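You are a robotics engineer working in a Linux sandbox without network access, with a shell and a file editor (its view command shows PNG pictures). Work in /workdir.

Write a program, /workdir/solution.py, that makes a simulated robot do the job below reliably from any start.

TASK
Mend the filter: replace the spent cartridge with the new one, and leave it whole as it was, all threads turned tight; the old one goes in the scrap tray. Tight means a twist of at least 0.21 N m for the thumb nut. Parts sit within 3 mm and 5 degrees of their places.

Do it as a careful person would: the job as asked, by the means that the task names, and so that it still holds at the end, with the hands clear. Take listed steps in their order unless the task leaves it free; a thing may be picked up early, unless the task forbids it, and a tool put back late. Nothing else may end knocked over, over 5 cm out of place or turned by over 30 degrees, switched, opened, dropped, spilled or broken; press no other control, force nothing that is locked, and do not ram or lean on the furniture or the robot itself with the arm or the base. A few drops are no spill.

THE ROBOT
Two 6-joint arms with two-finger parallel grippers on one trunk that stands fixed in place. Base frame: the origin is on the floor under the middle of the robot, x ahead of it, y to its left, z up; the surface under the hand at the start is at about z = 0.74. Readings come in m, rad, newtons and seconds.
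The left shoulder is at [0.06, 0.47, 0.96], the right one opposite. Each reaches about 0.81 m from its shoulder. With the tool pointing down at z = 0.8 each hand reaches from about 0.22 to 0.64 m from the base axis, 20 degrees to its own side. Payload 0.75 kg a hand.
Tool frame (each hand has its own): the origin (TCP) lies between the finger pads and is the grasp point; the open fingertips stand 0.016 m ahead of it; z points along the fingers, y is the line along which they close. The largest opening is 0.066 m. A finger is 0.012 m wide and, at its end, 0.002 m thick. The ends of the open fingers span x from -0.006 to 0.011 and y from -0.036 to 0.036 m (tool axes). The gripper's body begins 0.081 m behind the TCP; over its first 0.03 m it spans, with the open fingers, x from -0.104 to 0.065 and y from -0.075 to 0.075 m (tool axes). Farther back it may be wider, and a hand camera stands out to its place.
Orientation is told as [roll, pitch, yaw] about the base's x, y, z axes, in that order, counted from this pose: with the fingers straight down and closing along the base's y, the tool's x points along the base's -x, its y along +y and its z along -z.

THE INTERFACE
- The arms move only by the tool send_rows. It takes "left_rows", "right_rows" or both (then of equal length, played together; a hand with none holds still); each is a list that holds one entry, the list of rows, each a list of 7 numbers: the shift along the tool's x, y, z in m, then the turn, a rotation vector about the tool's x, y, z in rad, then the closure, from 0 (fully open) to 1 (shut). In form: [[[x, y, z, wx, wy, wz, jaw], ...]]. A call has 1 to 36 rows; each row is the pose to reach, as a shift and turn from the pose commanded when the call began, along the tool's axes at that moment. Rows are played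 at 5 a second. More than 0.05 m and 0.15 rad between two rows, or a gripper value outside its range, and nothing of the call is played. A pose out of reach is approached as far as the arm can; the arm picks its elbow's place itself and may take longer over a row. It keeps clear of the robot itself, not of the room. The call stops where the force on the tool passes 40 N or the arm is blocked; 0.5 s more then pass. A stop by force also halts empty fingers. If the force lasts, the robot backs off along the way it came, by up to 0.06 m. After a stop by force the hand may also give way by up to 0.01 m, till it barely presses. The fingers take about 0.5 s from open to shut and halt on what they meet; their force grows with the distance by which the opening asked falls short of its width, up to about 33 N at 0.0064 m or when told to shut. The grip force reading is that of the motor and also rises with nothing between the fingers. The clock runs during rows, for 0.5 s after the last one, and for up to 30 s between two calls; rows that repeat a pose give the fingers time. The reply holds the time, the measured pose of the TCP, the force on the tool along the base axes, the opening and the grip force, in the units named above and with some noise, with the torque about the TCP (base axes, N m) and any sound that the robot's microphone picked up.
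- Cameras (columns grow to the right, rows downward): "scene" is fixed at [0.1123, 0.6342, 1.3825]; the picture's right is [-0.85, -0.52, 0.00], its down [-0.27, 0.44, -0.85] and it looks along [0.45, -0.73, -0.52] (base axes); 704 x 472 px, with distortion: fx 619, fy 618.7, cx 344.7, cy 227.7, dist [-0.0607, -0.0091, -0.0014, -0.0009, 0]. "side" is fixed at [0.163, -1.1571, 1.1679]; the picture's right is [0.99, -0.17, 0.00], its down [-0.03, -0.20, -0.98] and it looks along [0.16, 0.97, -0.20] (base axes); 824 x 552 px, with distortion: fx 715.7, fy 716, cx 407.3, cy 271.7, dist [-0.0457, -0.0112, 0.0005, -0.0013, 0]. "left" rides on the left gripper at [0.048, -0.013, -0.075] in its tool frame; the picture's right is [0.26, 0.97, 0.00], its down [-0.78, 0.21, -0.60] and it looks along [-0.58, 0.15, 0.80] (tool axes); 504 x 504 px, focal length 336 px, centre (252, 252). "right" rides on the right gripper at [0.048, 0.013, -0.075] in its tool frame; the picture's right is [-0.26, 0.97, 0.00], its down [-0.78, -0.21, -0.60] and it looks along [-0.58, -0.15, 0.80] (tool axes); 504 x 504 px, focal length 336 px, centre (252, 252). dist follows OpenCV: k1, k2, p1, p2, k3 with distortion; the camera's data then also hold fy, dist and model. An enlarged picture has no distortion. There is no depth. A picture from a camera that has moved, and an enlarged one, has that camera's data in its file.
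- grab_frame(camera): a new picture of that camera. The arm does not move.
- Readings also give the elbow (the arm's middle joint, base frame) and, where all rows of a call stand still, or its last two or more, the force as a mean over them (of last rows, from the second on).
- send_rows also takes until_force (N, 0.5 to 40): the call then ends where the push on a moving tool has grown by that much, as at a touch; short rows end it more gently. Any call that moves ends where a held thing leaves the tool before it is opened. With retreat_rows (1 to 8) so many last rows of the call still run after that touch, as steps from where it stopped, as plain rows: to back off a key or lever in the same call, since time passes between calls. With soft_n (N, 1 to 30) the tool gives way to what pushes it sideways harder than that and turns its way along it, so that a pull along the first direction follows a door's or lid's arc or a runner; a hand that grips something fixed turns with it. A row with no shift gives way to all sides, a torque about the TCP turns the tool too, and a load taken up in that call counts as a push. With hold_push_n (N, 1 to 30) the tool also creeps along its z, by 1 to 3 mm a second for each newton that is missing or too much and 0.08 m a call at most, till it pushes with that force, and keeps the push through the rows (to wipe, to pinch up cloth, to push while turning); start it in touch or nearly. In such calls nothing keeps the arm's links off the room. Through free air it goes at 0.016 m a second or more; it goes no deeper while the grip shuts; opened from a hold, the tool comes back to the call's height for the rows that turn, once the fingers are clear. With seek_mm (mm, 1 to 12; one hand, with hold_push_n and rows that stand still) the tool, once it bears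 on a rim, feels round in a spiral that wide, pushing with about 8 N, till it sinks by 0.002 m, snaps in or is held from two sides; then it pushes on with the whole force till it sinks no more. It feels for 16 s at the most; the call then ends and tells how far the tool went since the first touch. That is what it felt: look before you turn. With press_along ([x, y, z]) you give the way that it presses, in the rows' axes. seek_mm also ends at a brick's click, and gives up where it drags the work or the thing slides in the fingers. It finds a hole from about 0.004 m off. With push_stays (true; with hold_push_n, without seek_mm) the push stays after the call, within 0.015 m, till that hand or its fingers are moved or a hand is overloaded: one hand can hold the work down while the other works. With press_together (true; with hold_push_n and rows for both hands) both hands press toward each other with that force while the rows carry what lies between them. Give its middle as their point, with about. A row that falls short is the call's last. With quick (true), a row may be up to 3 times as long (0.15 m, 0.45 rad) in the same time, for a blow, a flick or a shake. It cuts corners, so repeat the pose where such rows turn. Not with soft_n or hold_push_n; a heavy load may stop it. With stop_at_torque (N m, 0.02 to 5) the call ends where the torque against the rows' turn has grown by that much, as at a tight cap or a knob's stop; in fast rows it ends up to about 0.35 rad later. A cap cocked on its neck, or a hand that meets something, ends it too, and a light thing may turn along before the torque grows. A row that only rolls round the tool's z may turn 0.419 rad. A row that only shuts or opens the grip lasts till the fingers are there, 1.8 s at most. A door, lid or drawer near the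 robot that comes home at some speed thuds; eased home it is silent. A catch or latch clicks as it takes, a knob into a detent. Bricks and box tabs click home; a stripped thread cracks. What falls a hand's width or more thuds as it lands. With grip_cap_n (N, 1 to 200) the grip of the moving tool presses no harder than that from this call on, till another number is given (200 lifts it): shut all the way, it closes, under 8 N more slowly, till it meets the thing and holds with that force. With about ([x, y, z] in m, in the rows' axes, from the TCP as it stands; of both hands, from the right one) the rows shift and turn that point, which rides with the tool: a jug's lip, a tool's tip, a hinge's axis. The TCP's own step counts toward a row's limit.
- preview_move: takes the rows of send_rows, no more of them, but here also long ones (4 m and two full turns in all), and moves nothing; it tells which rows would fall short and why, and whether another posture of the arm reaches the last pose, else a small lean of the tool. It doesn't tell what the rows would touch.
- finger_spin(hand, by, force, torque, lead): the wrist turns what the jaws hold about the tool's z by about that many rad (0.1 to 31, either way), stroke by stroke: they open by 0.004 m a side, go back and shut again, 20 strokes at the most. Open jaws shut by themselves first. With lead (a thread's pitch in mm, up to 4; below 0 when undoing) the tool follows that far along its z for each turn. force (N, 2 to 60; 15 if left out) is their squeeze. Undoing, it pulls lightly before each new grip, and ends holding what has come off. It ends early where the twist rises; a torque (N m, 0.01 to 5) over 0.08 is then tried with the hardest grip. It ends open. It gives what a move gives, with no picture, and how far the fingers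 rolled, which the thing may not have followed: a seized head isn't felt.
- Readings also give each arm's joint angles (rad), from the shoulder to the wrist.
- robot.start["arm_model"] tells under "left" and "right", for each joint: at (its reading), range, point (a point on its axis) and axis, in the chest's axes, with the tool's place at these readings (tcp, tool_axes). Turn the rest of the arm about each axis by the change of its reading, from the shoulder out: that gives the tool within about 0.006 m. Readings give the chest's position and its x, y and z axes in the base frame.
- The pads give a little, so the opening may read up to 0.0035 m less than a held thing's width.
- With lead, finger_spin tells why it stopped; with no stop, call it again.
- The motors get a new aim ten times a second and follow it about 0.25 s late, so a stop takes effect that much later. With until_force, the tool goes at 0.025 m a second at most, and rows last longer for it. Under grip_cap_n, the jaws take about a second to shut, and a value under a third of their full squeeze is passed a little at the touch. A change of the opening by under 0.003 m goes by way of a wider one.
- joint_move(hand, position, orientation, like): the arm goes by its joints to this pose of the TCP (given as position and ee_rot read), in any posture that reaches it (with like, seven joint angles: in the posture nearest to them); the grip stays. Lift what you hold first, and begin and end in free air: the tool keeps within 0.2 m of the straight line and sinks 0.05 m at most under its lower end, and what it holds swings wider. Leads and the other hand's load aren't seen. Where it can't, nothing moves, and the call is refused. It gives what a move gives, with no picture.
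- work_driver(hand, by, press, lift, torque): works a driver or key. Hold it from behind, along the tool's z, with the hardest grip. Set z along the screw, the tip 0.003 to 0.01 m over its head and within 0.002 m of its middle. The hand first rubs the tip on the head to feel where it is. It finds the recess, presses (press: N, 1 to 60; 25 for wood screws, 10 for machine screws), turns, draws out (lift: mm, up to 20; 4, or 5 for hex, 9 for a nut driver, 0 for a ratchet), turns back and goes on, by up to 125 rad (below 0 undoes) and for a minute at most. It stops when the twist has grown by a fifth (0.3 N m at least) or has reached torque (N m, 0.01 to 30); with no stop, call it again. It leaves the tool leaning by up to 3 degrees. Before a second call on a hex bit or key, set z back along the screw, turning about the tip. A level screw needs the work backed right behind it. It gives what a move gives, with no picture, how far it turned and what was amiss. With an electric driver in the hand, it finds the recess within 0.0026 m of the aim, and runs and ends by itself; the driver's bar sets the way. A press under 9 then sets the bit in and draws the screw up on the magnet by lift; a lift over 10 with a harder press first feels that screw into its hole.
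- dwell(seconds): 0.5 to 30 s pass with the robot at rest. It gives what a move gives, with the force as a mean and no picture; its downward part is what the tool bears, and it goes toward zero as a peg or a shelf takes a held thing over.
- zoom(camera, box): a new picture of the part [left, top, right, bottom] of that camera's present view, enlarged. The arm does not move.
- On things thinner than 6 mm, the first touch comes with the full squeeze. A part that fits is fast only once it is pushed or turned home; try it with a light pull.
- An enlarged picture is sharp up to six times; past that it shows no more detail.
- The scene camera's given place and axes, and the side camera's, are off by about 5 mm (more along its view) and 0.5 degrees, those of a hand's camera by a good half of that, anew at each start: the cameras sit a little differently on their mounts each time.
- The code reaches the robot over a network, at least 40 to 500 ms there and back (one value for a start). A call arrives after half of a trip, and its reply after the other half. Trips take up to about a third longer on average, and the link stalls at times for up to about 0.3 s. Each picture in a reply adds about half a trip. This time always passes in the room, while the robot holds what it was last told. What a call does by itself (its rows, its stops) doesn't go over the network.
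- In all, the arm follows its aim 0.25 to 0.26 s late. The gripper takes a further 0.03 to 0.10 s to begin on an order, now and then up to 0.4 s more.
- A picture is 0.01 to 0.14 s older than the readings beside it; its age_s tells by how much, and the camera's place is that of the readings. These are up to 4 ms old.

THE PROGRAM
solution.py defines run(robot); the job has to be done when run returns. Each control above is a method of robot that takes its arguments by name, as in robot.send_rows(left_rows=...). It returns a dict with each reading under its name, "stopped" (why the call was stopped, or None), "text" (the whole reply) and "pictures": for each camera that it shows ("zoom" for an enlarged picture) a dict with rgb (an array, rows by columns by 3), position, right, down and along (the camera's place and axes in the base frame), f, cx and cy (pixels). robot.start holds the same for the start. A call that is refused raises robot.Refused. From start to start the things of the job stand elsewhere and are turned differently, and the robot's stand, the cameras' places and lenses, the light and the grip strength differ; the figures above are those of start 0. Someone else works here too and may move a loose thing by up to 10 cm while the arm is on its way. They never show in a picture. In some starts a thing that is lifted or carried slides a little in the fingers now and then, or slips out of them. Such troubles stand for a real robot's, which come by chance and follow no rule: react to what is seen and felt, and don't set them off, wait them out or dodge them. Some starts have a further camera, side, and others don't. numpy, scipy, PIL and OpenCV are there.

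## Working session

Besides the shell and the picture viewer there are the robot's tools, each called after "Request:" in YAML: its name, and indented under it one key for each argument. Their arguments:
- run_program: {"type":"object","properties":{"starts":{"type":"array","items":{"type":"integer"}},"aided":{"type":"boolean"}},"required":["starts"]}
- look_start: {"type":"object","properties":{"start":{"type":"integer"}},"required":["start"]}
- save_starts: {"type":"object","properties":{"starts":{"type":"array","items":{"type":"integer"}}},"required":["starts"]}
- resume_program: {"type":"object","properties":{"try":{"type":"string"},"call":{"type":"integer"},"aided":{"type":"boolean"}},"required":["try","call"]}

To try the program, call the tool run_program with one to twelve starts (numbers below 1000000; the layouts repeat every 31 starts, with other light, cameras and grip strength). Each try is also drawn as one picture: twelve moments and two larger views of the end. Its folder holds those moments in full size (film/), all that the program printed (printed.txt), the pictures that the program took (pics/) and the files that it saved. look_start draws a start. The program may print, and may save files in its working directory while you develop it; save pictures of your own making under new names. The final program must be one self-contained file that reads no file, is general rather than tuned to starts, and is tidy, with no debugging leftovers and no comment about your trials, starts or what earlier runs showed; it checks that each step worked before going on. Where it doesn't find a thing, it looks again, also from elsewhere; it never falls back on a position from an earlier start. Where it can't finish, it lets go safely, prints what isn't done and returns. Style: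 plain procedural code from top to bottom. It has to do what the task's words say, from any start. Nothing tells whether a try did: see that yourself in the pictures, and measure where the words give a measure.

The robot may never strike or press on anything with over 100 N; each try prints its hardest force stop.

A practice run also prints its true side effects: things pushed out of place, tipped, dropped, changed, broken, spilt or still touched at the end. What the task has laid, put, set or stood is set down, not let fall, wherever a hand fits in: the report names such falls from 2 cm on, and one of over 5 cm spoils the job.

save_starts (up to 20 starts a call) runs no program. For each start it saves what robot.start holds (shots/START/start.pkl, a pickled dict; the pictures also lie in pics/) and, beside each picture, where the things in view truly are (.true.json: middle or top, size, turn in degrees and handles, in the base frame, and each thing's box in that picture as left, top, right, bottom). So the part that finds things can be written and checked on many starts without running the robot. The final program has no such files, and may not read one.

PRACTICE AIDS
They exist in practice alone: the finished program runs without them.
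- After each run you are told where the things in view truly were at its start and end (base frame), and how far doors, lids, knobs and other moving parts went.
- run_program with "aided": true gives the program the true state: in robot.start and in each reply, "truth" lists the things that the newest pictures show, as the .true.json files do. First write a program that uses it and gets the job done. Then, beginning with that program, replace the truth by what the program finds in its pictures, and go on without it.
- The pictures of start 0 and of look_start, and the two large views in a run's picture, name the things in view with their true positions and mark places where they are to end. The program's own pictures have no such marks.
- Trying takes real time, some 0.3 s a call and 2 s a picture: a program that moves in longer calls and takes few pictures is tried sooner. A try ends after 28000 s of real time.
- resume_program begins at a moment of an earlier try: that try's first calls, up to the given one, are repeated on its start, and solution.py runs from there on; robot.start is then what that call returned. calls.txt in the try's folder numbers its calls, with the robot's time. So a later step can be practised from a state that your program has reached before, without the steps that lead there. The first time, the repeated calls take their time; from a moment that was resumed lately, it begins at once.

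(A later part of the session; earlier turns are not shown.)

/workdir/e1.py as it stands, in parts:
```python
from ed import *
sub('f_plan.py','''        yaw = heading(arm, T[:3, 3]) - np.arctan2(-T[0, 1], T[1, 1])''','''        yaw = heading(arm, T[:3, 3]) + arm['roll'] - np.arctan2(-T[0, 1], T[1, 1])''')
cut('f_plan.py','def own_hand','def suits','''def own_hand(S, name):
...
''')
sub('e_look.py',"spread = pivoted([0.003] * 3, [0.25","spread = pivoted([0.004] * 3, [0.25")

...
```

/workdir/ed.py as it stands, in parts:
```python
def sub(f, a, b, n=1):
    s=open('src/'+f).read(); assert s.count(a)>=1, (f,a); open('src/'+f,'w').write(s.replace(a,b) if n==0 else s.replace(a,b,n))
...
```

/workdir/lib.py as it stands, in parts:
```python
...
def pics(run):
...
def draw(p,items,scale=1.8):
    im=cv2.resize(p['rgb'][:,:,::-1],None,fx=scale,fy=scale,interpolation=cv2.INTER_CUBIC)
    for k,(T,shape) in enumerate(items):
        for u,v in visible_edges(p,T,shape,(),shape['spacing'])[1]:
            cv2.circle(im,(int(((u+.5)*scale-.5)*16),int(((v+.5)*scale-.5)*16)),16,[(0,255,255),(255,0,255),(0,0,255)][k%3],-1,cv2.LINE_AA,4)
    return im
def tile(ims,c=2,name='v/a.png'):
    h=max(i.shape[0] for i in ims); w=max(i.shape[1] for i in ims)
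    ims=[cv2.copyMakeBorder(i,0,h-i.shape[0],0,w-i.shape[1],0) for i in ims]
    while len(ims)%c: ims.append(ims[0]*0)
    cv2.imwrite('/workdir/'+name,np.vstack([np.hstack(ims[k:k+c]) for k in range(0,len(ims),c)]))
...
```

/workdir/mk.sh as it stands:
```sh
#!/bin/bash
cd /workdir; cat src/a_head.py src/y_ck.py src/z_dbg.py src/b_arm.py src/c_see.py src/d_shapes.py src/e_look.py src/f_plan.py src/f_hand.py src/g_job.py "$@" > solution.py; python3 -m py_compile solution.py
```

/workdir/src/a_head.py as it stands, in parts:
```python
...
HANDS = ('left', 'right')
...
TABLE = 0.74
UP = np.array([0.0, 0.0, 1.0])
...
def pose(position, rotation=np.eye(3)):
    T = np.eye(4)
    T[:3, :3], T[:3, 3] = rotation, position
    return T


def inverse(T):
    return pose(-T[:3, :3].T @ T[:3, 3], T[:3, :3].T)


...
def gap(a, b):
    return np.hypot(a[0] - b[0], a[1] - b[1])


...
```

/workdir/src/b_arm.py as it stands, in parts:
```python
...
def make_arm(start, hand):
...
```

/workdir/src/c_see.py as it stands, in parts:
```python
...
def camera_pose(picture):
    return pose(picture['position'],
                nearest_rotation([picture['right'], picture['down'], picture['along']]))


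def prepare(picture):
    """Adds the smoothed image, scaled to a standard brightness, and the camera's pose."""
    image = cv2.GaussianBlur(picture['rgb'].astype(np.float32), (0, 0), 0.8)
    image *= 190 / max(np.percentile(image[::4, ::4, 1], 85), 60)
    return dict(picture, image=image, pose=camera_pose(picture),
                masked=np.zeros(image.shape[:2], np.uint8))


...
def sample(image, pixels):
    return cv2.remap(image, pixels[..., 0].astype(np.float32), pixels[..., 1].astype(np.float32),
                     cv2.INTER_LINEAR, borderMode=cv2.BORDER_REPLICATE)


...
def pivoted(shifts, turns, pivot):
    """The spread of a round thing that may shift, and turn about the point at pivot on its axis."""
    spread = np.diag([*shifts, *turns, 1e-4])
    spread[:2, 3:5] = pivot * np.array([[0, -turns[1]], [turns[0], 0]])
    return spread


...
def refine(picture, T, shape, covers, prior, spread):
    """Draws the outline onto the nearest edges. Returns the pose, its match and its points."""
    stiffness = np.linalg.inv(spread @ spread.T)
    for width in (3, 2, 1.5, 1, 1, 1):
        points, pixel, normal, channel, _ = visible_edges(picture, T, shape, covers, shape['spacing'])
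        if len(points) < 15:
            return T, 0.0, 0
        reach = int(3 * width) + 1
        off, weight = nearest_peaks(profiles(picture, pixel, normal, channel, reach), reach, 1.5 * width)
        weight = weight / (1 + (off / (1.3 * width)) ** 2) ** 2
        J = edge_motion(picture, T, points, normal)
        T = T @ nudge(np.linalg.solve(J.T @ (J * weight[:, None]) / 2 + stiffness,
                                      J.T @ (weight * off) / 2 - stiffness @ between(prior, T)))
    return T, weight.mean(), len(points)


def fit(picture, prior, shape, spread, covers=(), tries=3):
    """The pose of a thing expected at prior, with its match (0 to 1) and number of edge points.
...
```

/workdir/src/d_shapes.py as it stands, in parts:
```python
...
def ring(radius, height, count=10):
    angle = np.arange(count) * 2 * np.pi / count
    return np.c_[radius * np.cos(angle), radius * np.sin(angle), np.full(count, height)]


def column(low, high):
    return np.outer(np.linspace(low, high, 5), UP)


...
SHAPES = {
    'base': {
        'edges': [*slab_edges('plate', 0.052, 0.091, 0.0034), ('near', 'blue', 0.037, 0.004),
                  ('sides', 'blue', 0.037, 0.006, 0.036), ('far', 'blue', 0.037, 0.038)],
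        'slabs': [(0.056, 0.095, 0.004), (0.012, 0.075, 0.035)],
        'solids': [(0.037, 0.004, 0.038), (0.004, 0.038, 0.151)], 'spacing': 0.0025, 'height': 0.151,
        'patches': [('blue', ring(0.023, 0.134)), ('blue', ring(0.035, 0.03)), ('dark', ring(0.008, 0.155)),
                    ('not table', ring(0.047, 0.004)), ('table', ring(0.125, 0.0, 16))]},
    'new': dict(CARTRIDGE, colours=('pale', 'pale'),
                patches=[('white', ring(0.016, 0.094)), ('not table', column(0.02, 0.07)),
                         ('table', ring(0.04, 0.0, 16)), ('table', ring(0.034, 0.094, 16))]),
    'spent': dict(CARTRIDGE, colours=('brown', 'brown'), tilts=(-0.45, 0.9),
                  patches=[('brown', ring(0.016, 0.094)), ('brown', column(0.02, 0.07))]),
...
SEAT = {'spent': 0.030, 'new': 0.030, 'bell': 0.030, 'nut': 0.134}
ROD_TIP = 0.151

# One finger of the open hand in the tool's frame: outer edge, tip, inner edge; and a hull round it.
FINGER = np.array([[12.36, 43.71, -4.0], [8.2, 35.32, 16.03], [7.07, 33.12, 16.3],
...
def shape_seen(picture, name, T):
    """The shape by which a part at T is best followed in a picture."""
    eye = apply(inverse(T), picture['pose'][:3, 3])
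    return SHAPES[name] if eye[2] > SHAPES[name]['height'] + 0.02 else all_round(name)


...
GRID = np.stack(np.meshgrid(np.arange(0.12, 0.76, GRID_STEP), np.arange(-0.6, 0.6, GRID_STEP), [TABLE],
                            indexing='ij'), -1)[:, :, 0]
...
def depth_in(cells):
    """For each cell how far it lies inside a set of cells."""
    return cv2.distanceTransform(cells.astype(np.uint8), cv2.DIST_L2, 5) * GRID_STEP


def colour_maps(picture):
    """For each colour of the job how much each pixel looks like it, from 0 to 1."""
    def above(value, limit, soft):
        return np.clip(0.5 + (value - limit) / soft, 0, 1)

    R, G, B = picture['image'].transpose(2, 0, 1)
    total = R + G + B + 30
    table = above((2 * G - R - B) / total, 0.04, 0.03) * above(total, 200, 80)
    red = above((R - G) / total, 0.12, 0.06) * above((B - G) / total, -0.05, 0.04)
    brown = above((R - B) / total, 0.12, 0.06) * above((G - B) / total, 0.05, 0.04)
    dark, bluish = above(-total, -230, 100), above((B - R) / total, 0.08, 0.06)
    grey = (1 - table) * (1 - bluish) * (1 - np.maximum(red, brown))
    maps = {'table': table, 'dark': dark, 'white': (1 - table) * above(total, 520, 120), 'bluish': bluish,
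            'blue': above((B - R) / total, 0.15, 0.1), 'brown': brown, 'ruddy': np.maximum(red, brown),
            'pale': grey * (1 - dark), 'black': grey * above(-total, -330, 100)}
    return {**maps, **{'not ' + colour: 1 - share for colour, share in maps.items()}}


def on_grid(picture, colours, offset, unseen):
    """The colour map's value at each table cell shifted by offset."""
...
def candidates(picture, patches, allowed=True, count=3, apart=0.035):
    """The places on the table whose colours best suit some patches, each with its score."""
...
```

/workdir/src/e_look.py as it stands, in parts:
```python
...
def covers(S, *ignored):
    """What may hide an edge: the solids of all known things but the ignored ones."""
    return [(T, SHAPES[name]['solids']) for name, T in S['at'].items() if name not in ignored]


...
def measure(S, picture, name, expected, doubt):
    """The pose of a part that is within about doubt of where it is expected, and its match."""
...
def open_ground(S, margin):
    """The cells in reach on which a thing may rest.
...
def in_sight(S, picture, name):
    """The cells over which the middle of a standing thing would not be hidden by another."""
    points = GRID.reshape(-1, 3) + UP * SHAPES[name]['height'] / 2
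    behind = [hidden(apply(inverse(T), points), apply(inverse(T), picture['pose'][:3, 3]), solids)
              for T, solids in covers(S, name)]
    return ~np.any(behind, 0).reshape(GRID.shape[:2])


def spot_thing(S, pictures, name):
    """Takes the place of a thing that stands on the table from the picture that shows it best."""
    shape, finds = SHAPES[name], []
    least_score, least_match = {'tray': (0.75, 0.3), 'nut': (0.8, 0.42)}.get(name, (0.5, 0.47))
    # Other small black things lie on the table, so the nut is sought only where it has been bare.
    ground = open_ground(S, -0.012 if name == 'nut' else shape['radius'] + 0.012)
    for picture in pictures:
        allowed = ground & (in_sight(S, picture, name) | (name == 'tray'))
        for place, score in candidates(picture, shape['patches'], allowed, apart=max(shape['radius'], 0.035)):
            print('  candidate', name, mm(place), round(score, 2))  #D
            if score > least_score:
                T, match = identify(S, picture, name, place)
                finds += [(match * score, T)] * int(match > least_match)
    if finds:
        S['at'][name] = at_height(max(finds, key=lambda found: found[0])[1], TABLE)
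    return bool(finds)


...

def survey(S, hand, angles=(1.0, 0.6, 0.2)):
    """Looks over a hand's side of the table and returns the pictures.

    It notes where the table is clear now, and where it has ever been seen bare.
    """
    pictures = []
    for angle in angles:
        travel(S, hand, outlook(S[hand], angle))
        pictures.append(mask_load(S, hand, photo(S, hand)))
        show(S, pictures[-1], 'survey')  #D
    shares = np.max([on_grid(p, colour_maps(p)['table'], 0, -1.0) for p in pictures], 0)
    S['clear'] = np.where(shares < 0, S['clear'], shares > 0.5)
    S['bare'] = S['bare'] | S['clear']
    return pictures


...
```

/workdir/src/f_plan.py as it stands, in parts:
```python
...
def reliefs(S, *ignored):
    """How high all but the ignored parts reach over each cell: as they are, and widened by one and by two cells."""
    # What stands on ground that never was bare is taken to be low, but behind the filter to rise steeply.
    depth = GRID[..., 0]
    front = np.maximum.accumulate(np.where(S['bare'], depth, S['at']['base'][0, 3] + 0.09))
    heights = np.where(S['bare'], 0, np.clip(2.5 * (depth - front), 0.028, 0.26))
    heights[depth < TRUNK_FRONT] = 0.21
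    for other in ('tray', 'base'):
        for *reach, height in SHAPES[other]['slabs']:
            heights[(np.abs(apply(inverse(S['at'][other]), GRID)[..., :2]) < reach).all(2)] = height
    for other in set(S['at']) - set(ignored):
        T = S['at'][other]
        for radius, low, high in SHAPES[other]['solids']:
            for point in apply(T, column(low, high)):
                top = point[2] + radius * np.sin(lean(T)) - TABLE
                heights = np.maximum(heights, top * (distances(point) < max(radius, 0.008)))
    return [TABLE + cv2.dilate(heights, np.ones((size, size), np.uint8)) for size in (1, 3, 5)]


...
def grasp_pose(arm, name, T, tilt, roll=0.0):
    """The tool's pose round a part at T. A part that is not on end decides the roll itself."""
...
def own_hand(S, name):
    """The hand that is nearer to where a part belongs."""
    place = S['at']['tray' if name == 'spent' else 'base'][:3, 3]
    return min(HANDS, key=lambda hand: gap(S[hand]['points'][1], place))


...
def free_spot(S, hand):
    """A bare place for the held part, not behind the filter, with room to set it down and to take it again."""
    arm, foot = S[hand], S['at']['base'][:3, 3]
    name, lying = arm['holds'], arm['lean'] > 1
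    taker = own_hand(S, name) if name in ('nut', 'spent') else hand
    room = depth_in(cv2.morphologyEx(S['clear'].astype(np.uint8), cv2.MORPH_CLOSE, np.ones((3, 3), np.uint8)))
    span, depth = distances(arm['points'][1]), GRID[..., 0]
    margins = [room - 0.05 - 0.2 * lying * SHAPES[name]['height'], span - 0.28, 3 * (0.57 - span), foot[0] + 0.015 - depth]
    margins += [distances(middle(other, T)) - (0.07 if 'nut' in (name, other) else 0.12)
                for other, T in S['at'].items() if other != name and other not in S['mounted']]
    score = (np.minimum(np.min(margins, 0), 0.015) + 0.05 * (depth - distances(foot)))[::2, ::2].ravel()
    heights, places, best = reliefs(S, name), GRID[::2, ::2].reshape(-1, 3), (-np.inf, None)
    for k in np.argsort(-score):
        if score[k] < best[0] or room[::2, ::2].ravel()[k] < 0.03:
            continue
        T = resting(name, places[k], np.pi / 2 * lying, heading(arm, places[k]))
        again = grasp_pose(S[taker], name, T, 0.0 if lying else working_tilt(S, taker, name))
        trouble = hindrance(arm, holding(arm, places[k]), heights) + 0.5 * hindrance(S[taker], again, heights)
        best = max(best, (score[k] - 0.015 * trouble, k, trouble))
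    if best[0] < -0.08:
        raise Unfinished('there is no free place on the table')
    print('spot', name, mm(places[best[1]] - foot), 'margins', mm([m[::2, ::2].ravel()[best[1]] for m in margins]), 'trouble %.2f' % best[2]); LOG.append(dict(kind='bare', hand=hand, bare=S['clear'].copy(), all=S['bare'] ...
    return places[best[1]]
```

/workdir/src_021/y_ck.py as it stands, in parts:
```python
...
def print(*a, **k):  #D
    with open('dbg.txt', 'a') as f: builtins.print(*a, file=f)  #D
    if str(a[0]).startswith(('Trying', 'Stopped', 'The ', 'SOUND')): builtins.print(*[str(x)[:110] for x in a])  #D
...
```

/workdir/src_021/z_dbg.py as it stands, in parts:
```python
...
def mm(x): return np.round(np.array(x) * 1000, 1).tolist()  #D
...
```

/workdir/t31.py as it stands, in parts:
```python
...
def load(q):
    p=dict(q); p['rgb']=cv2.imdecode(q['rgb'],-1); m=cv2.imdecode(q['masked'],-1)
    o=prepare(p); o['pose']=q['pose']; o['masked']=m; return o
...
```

View /workdir/v/a.png

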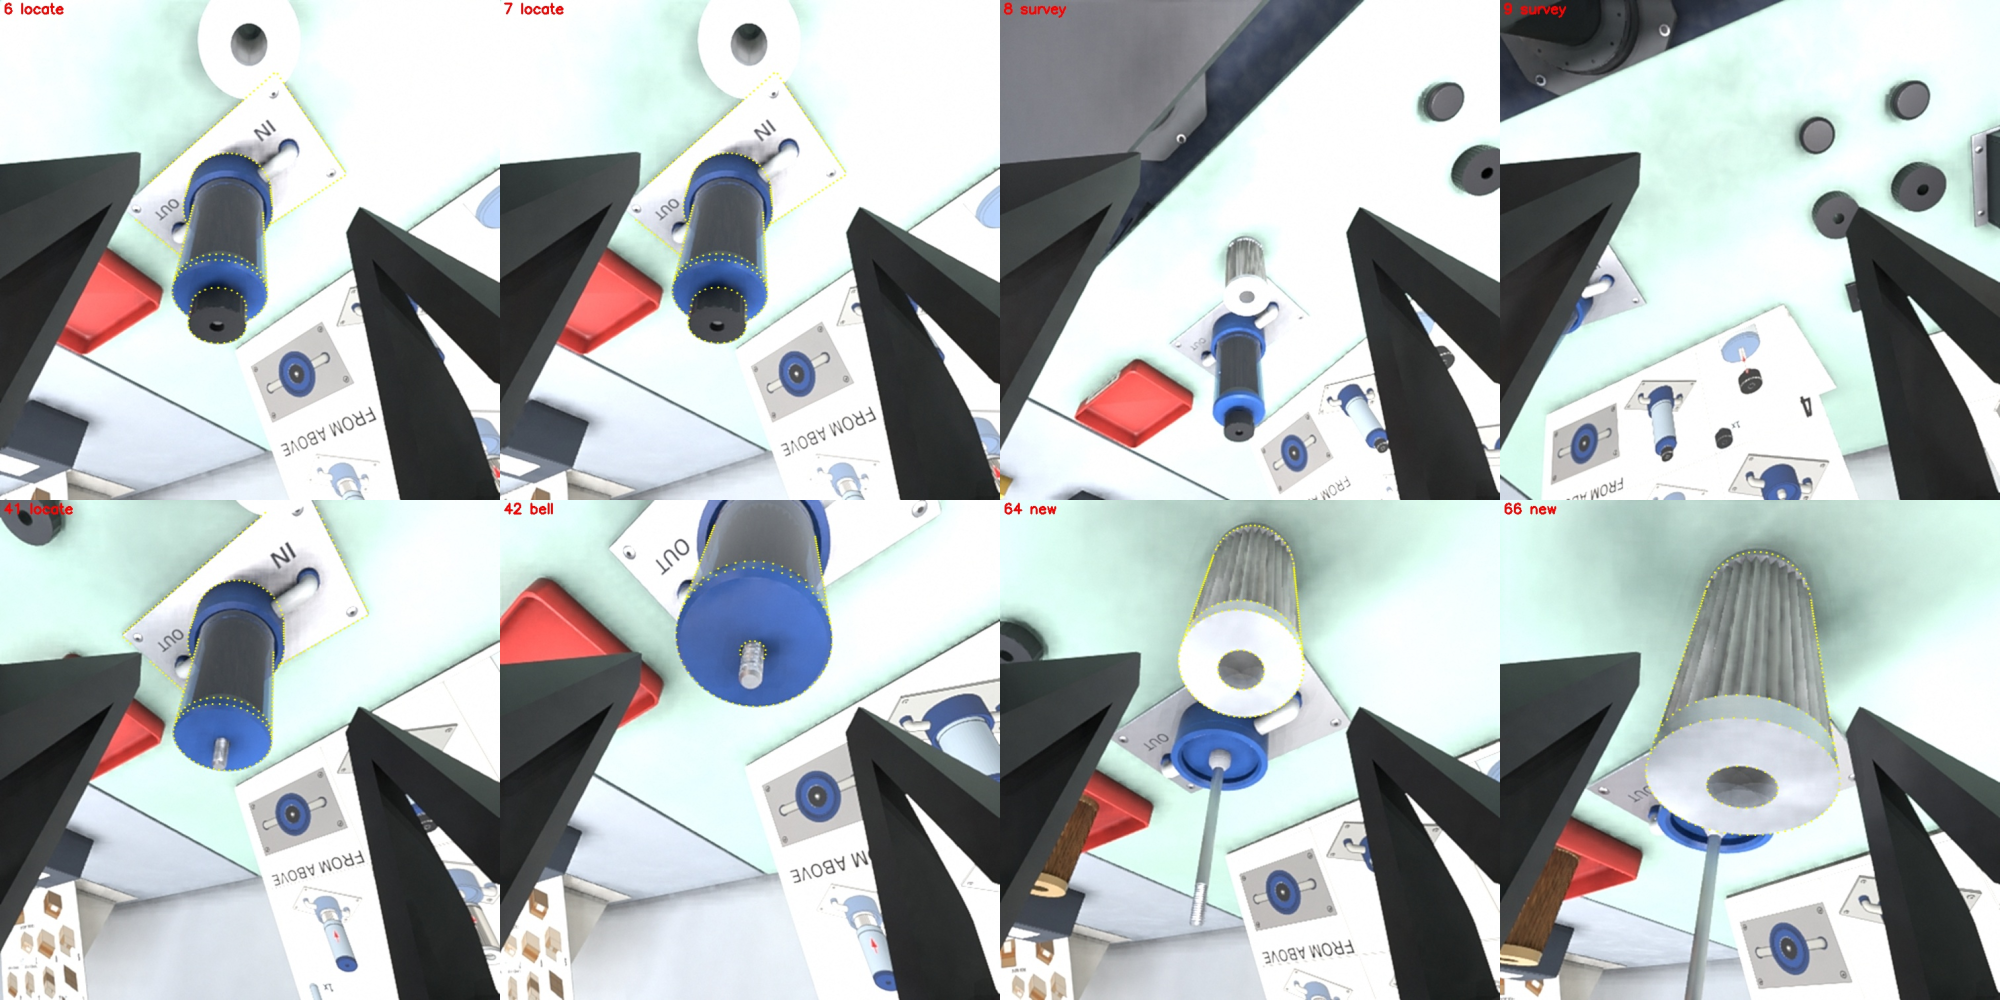

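```bash
cd /workdir && export OPENBLAS_NUM_THREADS=1; cat > t34.py <<'E'
import lib; lib.print=lambda *a,**k:None
from lib import *
import builtins; print=builtins.print
for r in ['024_start62','024_start64','024_start61','024_start69','021_start5','021_start22','021_start8','023_start1','023_start18','024_start60']:
    P=pics(r); out=[]
    for n,p in P.items():
        if p['name']!='survey' or len(out)>=9: continue
        raw=cv2.GaussianBlur(p['rgb'].astype(np.float32),(0,0),0.8); R,G,B=raw.transpose(2,0,1)
        g=(2*G-R-B)/(R+G+B+30)
        clip=G>=248
        out.append('%.3f/%.2f'%((clip&(g>0.04)).mean(),(clip&(g<=0.04)).mean()))
    print(r,' '.join(out))
E
python3 t34.py; cat t18.py | head -60
```

```text
024_start62 0.000/0.00 0.000/0.00 0.000/0.00 0.010/0.45 0.133/0.41 0.060/0.54 0.103/0.22 0.035/0.56 0.085/0.43
024_start64 0.135/0.14 0.083/0.31 0.026/0.04 0.024/0.01 0.002/0.00 0.009/0.01 0.015/0.01 0.067/0.05 0.013/0.01
024_start61 0.000/0.00 0.000/0.00 0.000/0.00 0.000/0.00 0.000/0.00 0.000/0.08 0.023/0.02 0.000/0.01 0.057/0.10
024_start69 0.000/0.02 0.000/0.03 0.008/0.02 0.000/0.00 0.011/0.01 0.000/0.00 0.002/0.00 0.000/0.00 0.000/0.00
021_start5 0.003/0.03 0.027/0.08 0.006/0.04 0.161/0.03 0.000/0.10 0.012/0.13 0.009/0.02 0.000/0.07 0.000/0.00
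021_start22 0.000/0.02 0.000/0.00 0.000/0.00 0.000/0.00 0.012/0.03 0.000/0.00 0.000/0.01 0.010/0.02 0.000/0.00
021_start8 0.074/0.08 0.027/0.09 0.003/0.04 0.000/0.01 0.000/0.00 0.000/0.00 0.000/0.00 0.000/0.00 0.000/0.00
023_start1 0.000/0.00 0.000/0.00 0.001/0.00 0.000/0.00 0.110/0.07 0.000/0.00 0.000/0.02 0.000/0.06 0.003/0.02
023_start18 0.000/0.04 0.009/0.09 0.032/0.11 0.000/0.00 0.000/0.00 0.053/0.08 0.000/0.00 0.015/0.00 0.006/0.00
024_start60 0.000/0.00 0.000/0.00 0.000/0.00 0.000/0.00 0.000/0.00 0.000/0.00 0.000/0.00 0.000/0.00 0.000/0.00
from lib import *
import lib; lib.print=lambda *a,**k:None
cases=pickle.load(open('cases.pkl','rb'))
st=pickle.load(open('shots/0/start.pkl','rb'))
def pp(p0):
    p=prepare(p0); p['pose']=p0['pose']; p['masked']=p0['masked']; return p
for c in cases[int(sys.argv[1])::2]:
    name=c['name']; P=[pp(p) for p in c['pics']]
    S={'at':dict(c['pics'][0]['things']),'bare':np.any([on_grid(p, colour_maps(p)['table'], 0, 0.0) > 0.5 for p in map(pp,c['first'])], 0),'finds':[]}
    for h in HANDS: S[h]=make_arm(st,h)
    how='stand' if spot_thing(S,P[:2],name) or spot_thing(S,P[2:],name) else 'fallen' if spot_fallen(S,P,name) else None
    T=S['at'].get(name)
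    tr=[m for m,X in S['finds'] if np.linalg.norm(middle(name,X)-c['centre'])<0.03]; fa=[m for m,X in S['finds'] if np.linalg.norm(middle(name,X)-c['centre'])>=0.03]
    print(c['run'][9:],name,c['truth']['tilt'],how,how and int(np.linalg.norm(middle(name,T)-c['centre'])*1e3),*(['T%.2f F%.2f'%(max(tr,default=0),max(fa,default=0))] if how!='stand' else []),end=' | ',flush=True)
```

```bash
cd /workdir && export OPENBLAS_NUM_THREADS=1; mkdir -p src_024 && cp src/* src_024/ && python3 - <<'E'
from ed import *
sub('c_see.py','''    """Adds the smoothed image, scaled to a standard brightness, and the camera's pose."""
    image = cv2.GaussianBlur(picture['rgb'].astype(np.float32), (0, 0), 0.8)
    image *= 190 / max(np.percentile(image[::4, ::4, 1], 85), 60)
    return dict(picture, image=image, pose=camera_pose(picture),
''','''    """Adds the smoothed image at a standard brightness, where it is overexposed, and the camera's pose."""
    image = cv2.GaussianBlur(picture['rgb'].astype(np.float32), (0, 0), 0.8)
    glare = (image > [210, 246, 210]).all(2)
    image *= 190 / max(np.percentile(image[::4, ::4, 1], 85), 60)
    return dict(picture, image=image, glare=glare, pose=camera_pose(picture),
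''')
sub('d_shapes.py',"('not table', ring(0.047, 0.004)), ('table', ring(0.125, 0.0, 16))","('not green', ring(0.047, 0.004)), ('table', ring(0.125, 0.0, 16))")
sub('d_shapes.py',"colours=('pale', 'pale')","colours=('pale', 'not green')")
sub('d_shapes.py',"    table = above((2 * G - R - B) / total, 0.04, 0.03) * above(total, 200, 80)\n","    green = above((2 * G - R - B) / total, 0.04, 0.03) * above(total, 200, 80)\n    table = np.maximum(green, picture['glare'])\n")
sub('d_shapes.py',"""    maps = {'table': table, 'dark': dark, 'white': (1 - table) * above(total, 520, 120), 'bluish': bluish,
            'blue': above((B - R) / total, 0.15, 0.1), 'brown': brown, 'ruddy': np.maximum(red, brown),
            'pale': grey * (1 - dark), 'black': grey * above(-total, -330, 100)}""","""    maps = {'green': green, 'table': table, 'dark': dark, 'white': (1 - green) * above(total, 520, 120),
            'bluish': bluish, 'blue': above((B - R) / total, 0.15, 0.1), 'brown': brown,
            'ruddy': np.maximum(red, brown), 'pale': grey * (1 - dark), 'black': grey * above(-total, -330, 100)}""")
sub('e_look.py',"""    shares = np.max([on_grid(p, colour_maps(p)['table'], 0, -1.0) for p in pictures], 0)
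""","""    shares = np.max([table_shares(S, picture) for picture in pictures], 0)
""")
sub('e_look.py',"""def survey(S, hand""","""def table_shares(S, picture):
    \"\"\"How much each cell looks like bare table; glare counts as such only in front of the white leaflet.\"\"\"
    maps = colour_maps(picture)
    return np.where(GRID[..., 0] < S['at']['base'][0, 3] + BEHIND,
                    on_grid(picture, maps['table'], 0, -1.0), on_grid(picture, maps['green'], 0, -1.0))


def survey(S, hand""")
sub('d_shapes.py',"ROD_TIP = 0.151\n","ROD_TIP = 0.151\nBEHIND = 0.09       # from so far behind the filter's axis on, tall things may stand\n")
sub('f_plan.py',"S['at']['base'][0, 3] + 0.09))","S['at']['base'][0, 3] + BEHIND))")
sub('f_plan.py',"""    room = depth_in(cv2.morphologyEx(S['clear'].astype(np.uint8), cv2.MORPH_CLOSE, np.ones((3, 3), np.uint8)))
""","""    heights = reliefs(S, name)
    clear = (S['clear'] & (heights[0] == TABLE)).astype(np.uint8)
    room = depth_in(cv2.morphologyEx(clear, cv2.MORPH_CLOSE, np.ones((3, 3), np.uint8)))
""")
sub('f_plan.py',"    heights, places, best = reliefs(S, name), GRID[::2, ::2].reshape(-1, 3), (-np.inf, None)","    places, best = GRID[::2, ::2].reshape(-1, 3), (-np.inf, None)")
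sub('e_look.py',"candidates(picture, shape['patches'], allowed, apart=max(shape['radius'], 0.035))","candidates(picture, shape['patches'], allowed, 4, max(shape['radius'], 0.035))")
E
cat > t35.py <<'E'
# first-look test, with synthetic extra exposure
import lib; lib.print=lambda *a,**k:None
from lib import *
import builtins; print=builtins.print
st=pickle.load(open('shots/0/start.pkl','rb'))
runs=sorted(glob.glob('runs/024_start*')+glob.glob('runs/023_start*'))[int(sys.argv[1])::2]
def pp(p,target):
    q=dict(p)
    if target:
        v=p['rgb'][p['masked']==0].astype(float); g=(2*v[:,1]-v[:,0]-v[:,2])/(v.sum(1)+30)>0.05
        q['rgb']=np.clip(p['rgb']*(target/np.median(v[g,1])),0,255).astype(np.uint8)
    o=prepare(q); o['pose']=p['pose']; o['masked']=p['masked']; return o
for r in runs:
    r=r.split('/')[1]; P=pics(r); sv=[p for n,p in P.items() if p['name']=='survey'][:6]
    things=[p for n,p in P.items() if p['name']=='grip'][0]['things']
    out=[]
    for target in (0,260,300,100):
        Q=[pp(p,target) for p in sv]
        S={'at':{k:v for k,v in sv[-1]['things'].items() if k not in('new','tray')},'mounted':{'spent':0.03,'bell':0.03}}
        for h in HANDS: S[h]=make_arm(st,h)
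        S['bare']=S['clear']=np.max([table_shares(S,p) for p in Q],0)>0.5
        e=[]
        for name in ('tray','new'):
            ok=spot_thing(S,Q,name); e.append(int(1000*gap(S['at'][name][:3,3],things[name][:3,3])) if ok else None)
            if not ok: S['at'][name]=things[name]
        hand=own_hand(S,'nut'); arm=S[hand]
        T=pose(S['at']['base'][:3,3]+UP*0.2); S['at']['nut']=T
        arm.update(holds='nut',lean=0.0,roll=0.0,grip=inverse(grasp_pose(arm,'nut',T,0.0))@T)
        try: sp=mm(free_spot(S,hand)-S['at']['base'][:3,3])[:2]; sp=[int(x) for x in sp]
        except Unfinished: sp=None
        out.append('%s %s'%(e,sp))
    print(r[4:],' | '.join(out),flush=True)
E
python3 t35.py 0 > o0.txt 2>&1 & python3 t35.py 1 > o1.txt 2>&1; wait; cat o0.txt o1.txt | cut -c1-170
```

```text
start1 [0, 0] [-131, 2] | [0, 0] [-131, 2] | [0, 0] [-131, 2] | [0, 0] [-131, 2]
start19 [0, 0] [-121, -105] | [0, 0] [-121, -105] | [0, 1] [-121, -105] | [0, 0] [-121, -105]
start21 [0, 1] [0, 158] | [0, 0] [0, 158] | [0, None] [-10, 158] | [0, 1] [0, 158]
start27 [0, 0] [-2, 156] | [0, 0] [-2, 156] | [0, 1] [-2, 156] | [0, 0] [-2, 156]
start4 [0, 4] [-49, 164] | [0, 0] [-49, 164] | [0, None] [-49, 164] | [0, 4] [-49, 164]
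start55 [0, 0] [-122, -94] | [0, 1] [-122, -94] | [0, 1] [-122, -94] | [0, 0] [-122, -94]
start47 [0, 6] [-125, -30] | [0, 7] [-125, -30] | [0, 3] [-125, -30] | [0, 6] [-125, -30]
start61 [0, 1] [-124, -28] | [0, 6] [-124, -28] | [0, 7] [-124, -28] | [0, 1] [-124, -28]
start63 [0, 0] [-131, 9] | [0, 0] [-131, 9] | [1, 0] [-131, 9] | [0, 0] [-131, 9]
start65 [0, 0] [-118, -35] | [0, 0] [-118, -35] | [0, None] [-118, -35] | [0, 0] [-118, -35]
start67 [0, 3] [-47, 161] | [0, 4] [-47, 161] | [15, None] [-47, 161] | [0, 3] [-47, 161]
start69 [0, 3] [-122, -31] | [0, 3] [-122, -31] | [0, 2] [-122, -31] | [0, 3] [-122, -31]
start18 [0, 0] [-117, -95] | [0, 0] [-117, -95] | [0, 0] [-117, -95] | [0, 0] [-117, -95]
start2 [0, 5] [-8, 158] | [0, 4] [-8, 158] | [4, 5] [-18, 158] | [0, 5] [-8, 158]
start23 [0, 4] [-118, 39] | [0, 4] [-118, 39] | [0, 6] [-118, 39] | [0, 4] [-118, 39]
start36 [0, 2] [-42, 161] | [0, 0] [-42, 161] | [0, None] [-42, 161] | [0, 0] [-42, 161]
start47 [0, 6] [-125, -30] | [0, 7] [-125, -30] | [0, 3] [-125, -30] | [0, 6] [-125, -30]
start57 [0, 0] [2, 163] | [8, 0] [2, 163] | [8, 0] [-117, -36] | [0, 0] [2, 163]
start60 [0, 0] [-123, 24] | [0, 1] [-123, 24] | [0, None] [-123, 24] | [0, 1] [-123, 24]
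start62 [0, 3] [-1, 173] | [0, 3] [-1, 183] | [1, 2] [-21, 193] | [0, 3] [-1, 173]
start64 [10, 0] [-3, 163] | [10, 0] [-3, 163] | [0, 2] [-13, 163] | [0, 0] [-3, 163]
start66 [0, 0] [-43, 160] | [0, 3] [-43, 160] | [0, None] [-43, 160] | [0, 0] [-43, 160]
start68 [0, 2] [-5, 160] | [0, 2] [-5, 160] | [1, 4] [-5, 160] | [0, 2] [-5, 160]
start70 [0, 4] [-2, 157] | [0, 4] [-2, 157] | [0, 3] [-22, 157] | [0, 3] [-2, 157]
```

```bash
cd /workdir && export OPENBLAS_NUM_THREADS=1; cat > t36.py <<'E'
import lib; lib.print=lambda *a,**k:None
from lib import *
import builtins; print=builtins.print
st=pickle.load(open('shots/0/start.pkl','rb'))
exec(open('t35.py').read().split("def pp")[1].split("for r in runs")[0].join(["def pp",""]))
ims=[]
for r in ['023_start21','023_start4','024_start65','024_start67','023_start36','024_start60','024_start66']:
    P=pics(r); sv=[p for n,p in P.items() if p['name']=='survey'][:6]
    things=[p for n,p in P.items() if p['name']=='grip'][0]['things']
    Q=[pp(p,300) for p in sv]
    S={'at':{k:v for k,v in things.items() if k not in('new','nut')},'mounted':{'spent':0.03,'bell':0.03}}
    for h in HANDS: S[h]=make_arm(st,h)
    S['bare']=S['clear']=np.max([table_shares(S,p) for p in Q],0)>0.5
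    out=[]; best=(-1,None)
    for p in Q:
        c=candidates(p,SHAPES['new']['patches'],open_ground(S,0.035)&in_sight(S,p,'new'),8,0.035)
        rank=[k for k,(pl,s) in enumerate(c) if gap(pl,things['new'][:3,3])<0.02]
        T,m,n=fit(p,things['new'],shape_seen(p,'new',things['new']),pivoted([0.006,0.006,0.003],[0.015,0.015],0),covers(S,'new'),tries=2)
        out.append((rank[:1],[round(float(c[k][1]),2) for k in rank[:1]],round(float(m),2),n))
        if m*n>best[0]: best=(m*n,draw(p,[(T,SHAPES['new'])],1.0))
    print(r,out); ims.append(best[1])
tile(ims,4)
E
python3 t36.py
```

```text
023_start21 [([6], [0.78], 0.52, 344), ([], [], 0.0, 0), ([], [], 0.0, 0), ([4], [0.78], 0.46, 342), ([], [], 0.0, 0), ([], [], 0.0, 0)]
023_start4 [([], [], 0.67, 177), ([], [], 0.0, 0), ([], [], 0.0, 0), ([], [], 0.57, 136), ([3], [0.72], 0.44, 231), ([], [], 0.44, 340)]
024_start65 [([3], [0.82], 0.41, 284), ([], [], 0.0, 0), ([], [], 0.0, 0), ([6], [0.74], 0.49, 145), ([2], [0.88], 0.42, 344), ([], [], 0.0, 0)]
024_start67 [([], [], 0.62, 150), ([], [], 0.0, 0), ([], [], 0.0, 0), ([], [], 0.66, 102), ([], [], 0.57, 127), ([2], [0.9], 0.47, 336)]
023_start36 [([], [], 0.62, 142), ([], [], 0.0, 0), ([], [], 0.0, 0), ([], [], 0.59, 102), ([], [], 0.65, 63), ([2], [0.91], 0.37, 336)]
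024_start60 [([], [], 0.69, 40), ([6], [0.74], 0.48, 342), ([], [], 0.0, 0), ([], [], 0.51, 344), ([], [], 0.0, 0), ([], [], 0.0, 0)]
024_start66 [([], [], 0.74, 189), ([], [], 0.0, 0), ([], [], 0.0, 0), ([6], [0.68], 0.43, 197), ([3], [0.76], 0.32, 199), ([6], [0.82], 0.33, 340)]
```

View /workdir/v/a.png

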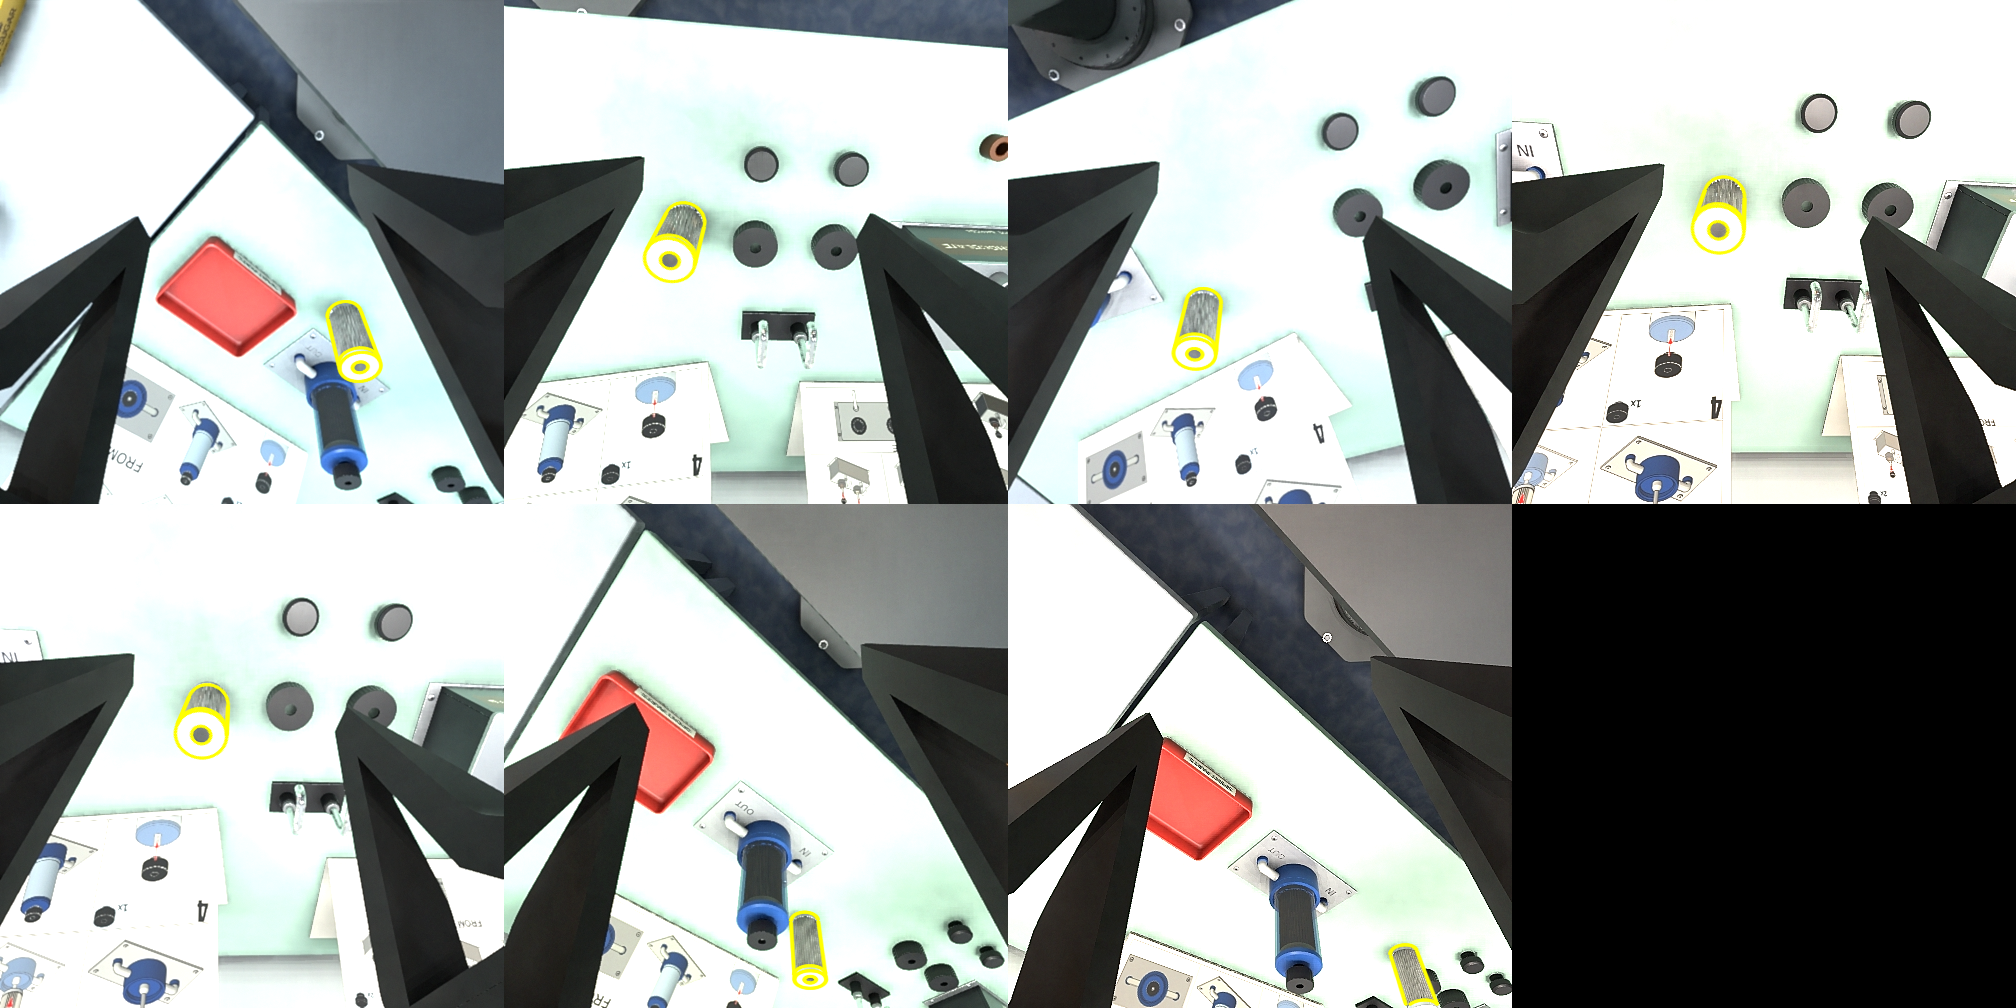

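```bash
cd /workdir && export OPENBLAS_NUM_THREADS=1; python3 - <<'E'
from ed import *
sub('c_see.py',"""    return T, weight.mean(), len(points)
""","""    # An edge with glare on both sides speaks neither for the pose nor against it.
    blind = sample(picture['glare'], pixel[:, None] + normal[:, None] * [[-3], [0], [3]]).all(1)
    return T, np.maximum(weight, 0.28 * blind).mean(), len(points)
""")
sub('c_see.py',"glare = (image > [210, 246, 210]).all(2)","glare = (image > [210, 246, 210]).all(2).astype(np.uint8)")
sub('d_shapes.py',"""                patches=[('white', ring(0.016, 0.094)), ('not table', column(0.02, 0.07)),
                         ('table', ring(0.04, 0.0, 16)), ('table', ring(0.034, 0.094, 16))]),""","""                patches=[('white', ring(0.016, 0.094)), ('not table', column(0.02, 0.07)),
                         ('not dark', column(0.02, 0.07)), ('table', ring(0.04, 0.0, 16)),
                         ('table', ring(0.034, 0.094, 16))]),""")
sub('e_look.py',"allowed, 4, max(shape","allowed, 5, max(shape")
E
cat > t37.py <<'E'
import lib; lib.print=lambda *a,**k:None
from lib import *
import builtins; print=builtins.print
st=pickle.load(open('shots/0/start.pkl','rb'))
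exec(open('t35.py').read().split("def pp")[1].split("for r in runs")[0].join(["def pp",""]))
runs=sorted(glob.glob('runs/024_start*')+glob.glob('runs/023_start*'))[int(sys.argv[1])::2]
for r in runs:
    r=r.split('/')[1]
    P=pics(r); sv=[p for n,p in P.items() if p['name']=='survey'][:6]
    things=[p for n,p in P.items() if p['name']=='grip'][0]['things']
    out=[]
    for target in (0,300):
        Q=[pp(p,target) for p in sv]
        S={'at':{k:v for k,v in things.items() if k not in('new','nut')},'mounted':{'spent':0.03,'bell':0.03}}
        for h in HANDS: S[h]=make_arm(st,h)
        S['bare']=S['clear']=np.max([table_shares(S,p) for p in Q],0)>0.5
        tr,fa=[],[0]
        for p in Q:
            c=candidates(p,SHAPES['new']['patches'],open_ground(S,0.035)&in_sight(S,p,'new'),5,0.035)
            for k,(pl,s) in enumerate(c):
                T,m=measure(S,p,'new',pose(pl),0.006)
                if T is not None:
                    (tr.append((k,round(float(s),2),round(float(m),2))) if gap(T[:3,3],things['new'][:3,3])<0.015 else fa.append(round(float(m),2)))
        out.append('%s F%.2f'%(sorted(tr,key=lambda t:-t[2])[:2],max(fa)))
    print(r[4:],' | '.join(out),flush=True)
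E
python3 t37.py 0 > o0.txt 2>&1 & python3 t37.py 1 > o1.txt 2>&1; wait; cat o0.txt o1.txt | cut -c1-170
```

```text
start1 [(0, 0.88, 0.72), (0, 0.84, 0.7)] F0.00 | [(1, 0.84, 0.62), (0, 0.88, 0.61)] F0.36
start19 [(0, 0.73, 0.73), (0, 0.89, 0.68)] F0.00 | [(4, 0.81, 0.68), (0, 0.88, 0.55)] F0.43
start21 [(0, 0.77, 0.66), (0, 0.83, 0.58)] F0.00 | [(4, 0.82, 0.53), (3, 0.82, 0.46)] F0.00
start27 [(0, 0.75, 0.68), (0, 0.91, 0.64)] F0.00 | [(0, 0.88, 0.54), (1, 0.87, 0.54)] F0.46
start4 [(2, 0.59, 0.68), (0, 0.88, 0.62)] F0.60 | [(3, 0.77, 0.49)] F0.39
start55 [(0, 0.81, 0.75), (0, 0.92, 0.63)] F0.36 | [(0, 0.81, 0.69), (3, 0.87, 0.51)] F0.41
start47 [(0, 0.87, 0.72), (0, 0.89, 0.62)] F0.42 | [(0, 0.85, 0.57), (1, 0.9, 0.5)] F0.00
start61 [(0, 0.87, 0.67), (1, 0.64, 0.65)] F0.37 | [(0, 0.92, 0.54), (1, 0.86, 0.49)] F0.39
start63 [(0, 0.87, 0.72), (0, 0.85, 0.65)] F0.38 | [(0, 0.87, 0.58), (3, 0.82, 0.52)] F0.00
start65 [(0, 0.74, 0.66), (0, 0.71, 0.66)] F0.00 | [(2, 0.9, 0.49), (0, 0.85, 0.48)] F0.40
start67 [(0, 0.62, 0.69), (0, 0.61, 0.66)] F0.00 | [] F0.40
start69 [(0, 0.92, 0.7), (3, 0.62, 0.64)] F0.38 | [(0, 0.92, 0.57), (1, 0.85, 0.55)] F0.00
start18 [(0, 0.82, 0.74), (2, 0.74, 0.65)] F0.41 | [(0, 0.88, 0.65), (3, 0.82, 0.65)] F0.41
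start2 [(0, 0.89, 0.74), (0, 0.84, 0.62)] F0.39 | [(0, 0.89, 0.6), (0, 0.88, 0.5)] F0.00
start23 [(0, 0.89, 0.72), (0, 0.89, 0.69)] F0.00 | [(2, 0.88, 0.59), (1, 0.87, 0.57)] F0.38
start36 [(1, 0.6, 0.69), (2, 0.58, 0.63)] F0.00 | [] F0.00
start47 [(0, 0.85, 0.72), (0, 0.89, 0.65)] F0.44 | [(0, 0.83, 0.57), (2, 0.87, 0.51)] F0.38
start57 [(0, 0.7, 0.72), (0, 0.93, 0.67)] F0.38 | [(1, 0.88, 0.59), (3, 0.86, 0.54)] F0.40
start60 [(0, 0.73, 0.72), (0, 0.83, 0.7)] F0.00 | [] F0.36
start62 [(0, 0.89, 0.73), (2, 0.84, 0.47)] F0.00 | [(0, 0.88, 0.61), (0, 0.91, 0.41)] F0.47
start64 [(0, 0.83, 0.61), (0, 0.87, 0.57)] F0.00 | [(1, 0.85, 0.57), (0, 0.83, 0.48)] F0.00
start66 [(0, 0.67, 0.72), (0, 0.73, 0.55)] F0.64 | [(3, 0.86, 0.39)] F0.40
start68 [(0, 0.92, 0.7), (0, 0.92, 0.67)] F0.00 | [(0, 0.9, 0.57), (0, 0.89, 0.54)] F0.43
start70 [(0, 0.89, 0.72), (4, 0.67, 0.7)] F0.38 | [(0, 0.89, 0.57), (0, 0.87, 0.56)] F0.40
```

```bash
cd /workdir && export OPENBLAS_NUM_THREADS=1; cat > t38.py <<'E'
import lib; lib.print=lambda *a,**k:None
from lib import *
import builtins; print=builtins.print
st=pickle.load(open('shots/0/start.pkl','rb'))
exec(open('t35.py').read().split("def pp")[1].split("for r in runs")[0].join(["def pp",""]))
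ims=[]
for r,target in [('023_start4',0),('024_start66',0),('024_start67',300),('023_start36',300),('024_start60',300)]:
    P=pics(r); sv=[p for n,p in P.items() if p['name']=='survey'][:6]
    things=[p for n,p in P.items() if p['name']=='grip'][0]['things']
    Q=[pp(p,target) for p in sv]
    S={'at':{k:v for k,v in things.items() if k not in('new','nut')},'mounted':{'spent':0.03,'bell':0.03}}
    for h in HANDS: S[h]=make_arm(st,h)
    S['bare']=S['clear']=np.max([table_shares(S,p) for p in Q],0)>0.5
    print(r,mm(things['new'][:3,3]))
    for i,p in enumerate(Q):
        c=candidates(p,SHAPES['new']['patches'],open_ground(S,0.035)&in_sight(S,p,'new'),10,0.035)
        for k,(pl,s) in enumerate(c):
            T,m,n=fit(p,pose(pl),shape_seen(p,'new',pose(pl)),pivoted([0.006,0.006,0.003],[0.015,0.015],0),covers(S,'new'),tries=2)
            if gap(pl,things['new'][:3,3])<0.04 or m>0.47:
                print('  ',i,k,mm(pl-things['new'][:3,3]),round(s,2),mm(T[:3,3]-things['new'][:3,3]),round(m,2),n)
                if gap(T[:3,3],things['new'][:3,3])>0.015 and m>0.47 or target and len(ims)<8 and n>300: ims.append(draw(p,[(T,SHAPES['new'])],1.0))
tile(ims,4)
E
python3 t38.py
```

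```text
023_start4 [472.4, 346.6, 740.0]
   0 2 [5.9, -11.6, -0.0] 0.59 [6.6, -3.6, 1.8] 0.68 175
   0 4 [8.8, 31.5, 0.0] 0.54 [16.5, 16.8, -1.4] 0.6 141
   3 0 [-7.4, -6.6, 0.0] 0.59 [1.0, -1.0, -0.3] 0.56 136
   4 0 [0.1, -6.6, 0.0] 0.75 [-0.4, -0.3, 0.7] 0.61 231
   4 2 [-32.4, -6.6, 0.0] 0.58 [-32.6, -6.2, 1.9] 0.16 300
   4 5 [37.6, 3.4, 0.0] 0.55 [31.6, 2.4, -0.8] 0.26 197
   5 0 [2.6, -1.6, 0.0] 0.88 [3.5, -2.5, -2.6] 0.62 340
   5 7 [-27.4, 18.4, 0.0] 0.61 [-27.5, 15.5, -1.4] 0.18 338
024_start66 [464.8, 343.4, 740.0]
   0 0 [3.5, -8.4, -0.0] 0.67 [1.9, -3.0, 1.2] 0.72 189
   0 2 [10.2, 26.6, 0.0] 0.58 [8.9, 12.7, -1.0] 0.64 155
   3 0 [-2.3, -3.4, 0.0] 0.73 [1.5, 0.9, -1.7] 0.55 197
   3 3 [-34.8, -13.4, 0.0] 0.57 [-39.4, -18.5, -0.9] 0.14 330
   3 4 [35.2, 1.6, 0.0] 0.55 [25.4, 7.9, -0.9] 0.4 114
   4 0 [1.8, -5.1, -0.0] 0.77 [-0.2, 0.9, 1.2] 0.53 202
   4 1 [-31.5, -5.1, 0.0] 0.61 [-34.2, -6.2, -0.3] 0.15 284
   5 0 [2.7, -3.4, 0.0] 0.91 [0.3, -0.2, 0.0] 0.52 340
   5 6 [-24.8, 11.6, 0.0] 0.63 [-24.8, 15.6, -1.5] 0.15 338
024_start67 [439.6, 379.8, 740.0]
   3 6 [-9.6, -26.4, -0.0] 0.71 [-9.2, -26.1, -0.1] 0.31 218
   5 2 [18.7, -1.4, -0.0] 0.92 [26.4, -8.1, 0.9] 0.28 340
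   5 5 [-17.1, 20.2, 0.0] 0.85 [-4.2, 1.2, -0.2] 0.51 336
023_start36 [444.9, 380.9, 740.0]
   5 1 [18.5, -2.6, -0.0] 0.93 [26.4, -7.6, 0.9] 0.3 340
   5 7 [-7.4, 19.1, 0.0] 0.85 [-0.6, 0.5, 0.2] 0.42 336
024_start60 [527.5, 160.7, 740.0]
   1 2 [27.5, -18.2, 0.0] 0.85 [15.9, -10.4, 4.7] 0.32 342
   1 5 [7.5, 16.8, 0.0] 0.79 [0.4, -1.3, -2.0] 0.53 342
   3 8 [13.7, 0.5, 0.0] 0.74 [2.8, 3.4, -3.5] 0.56 344
```

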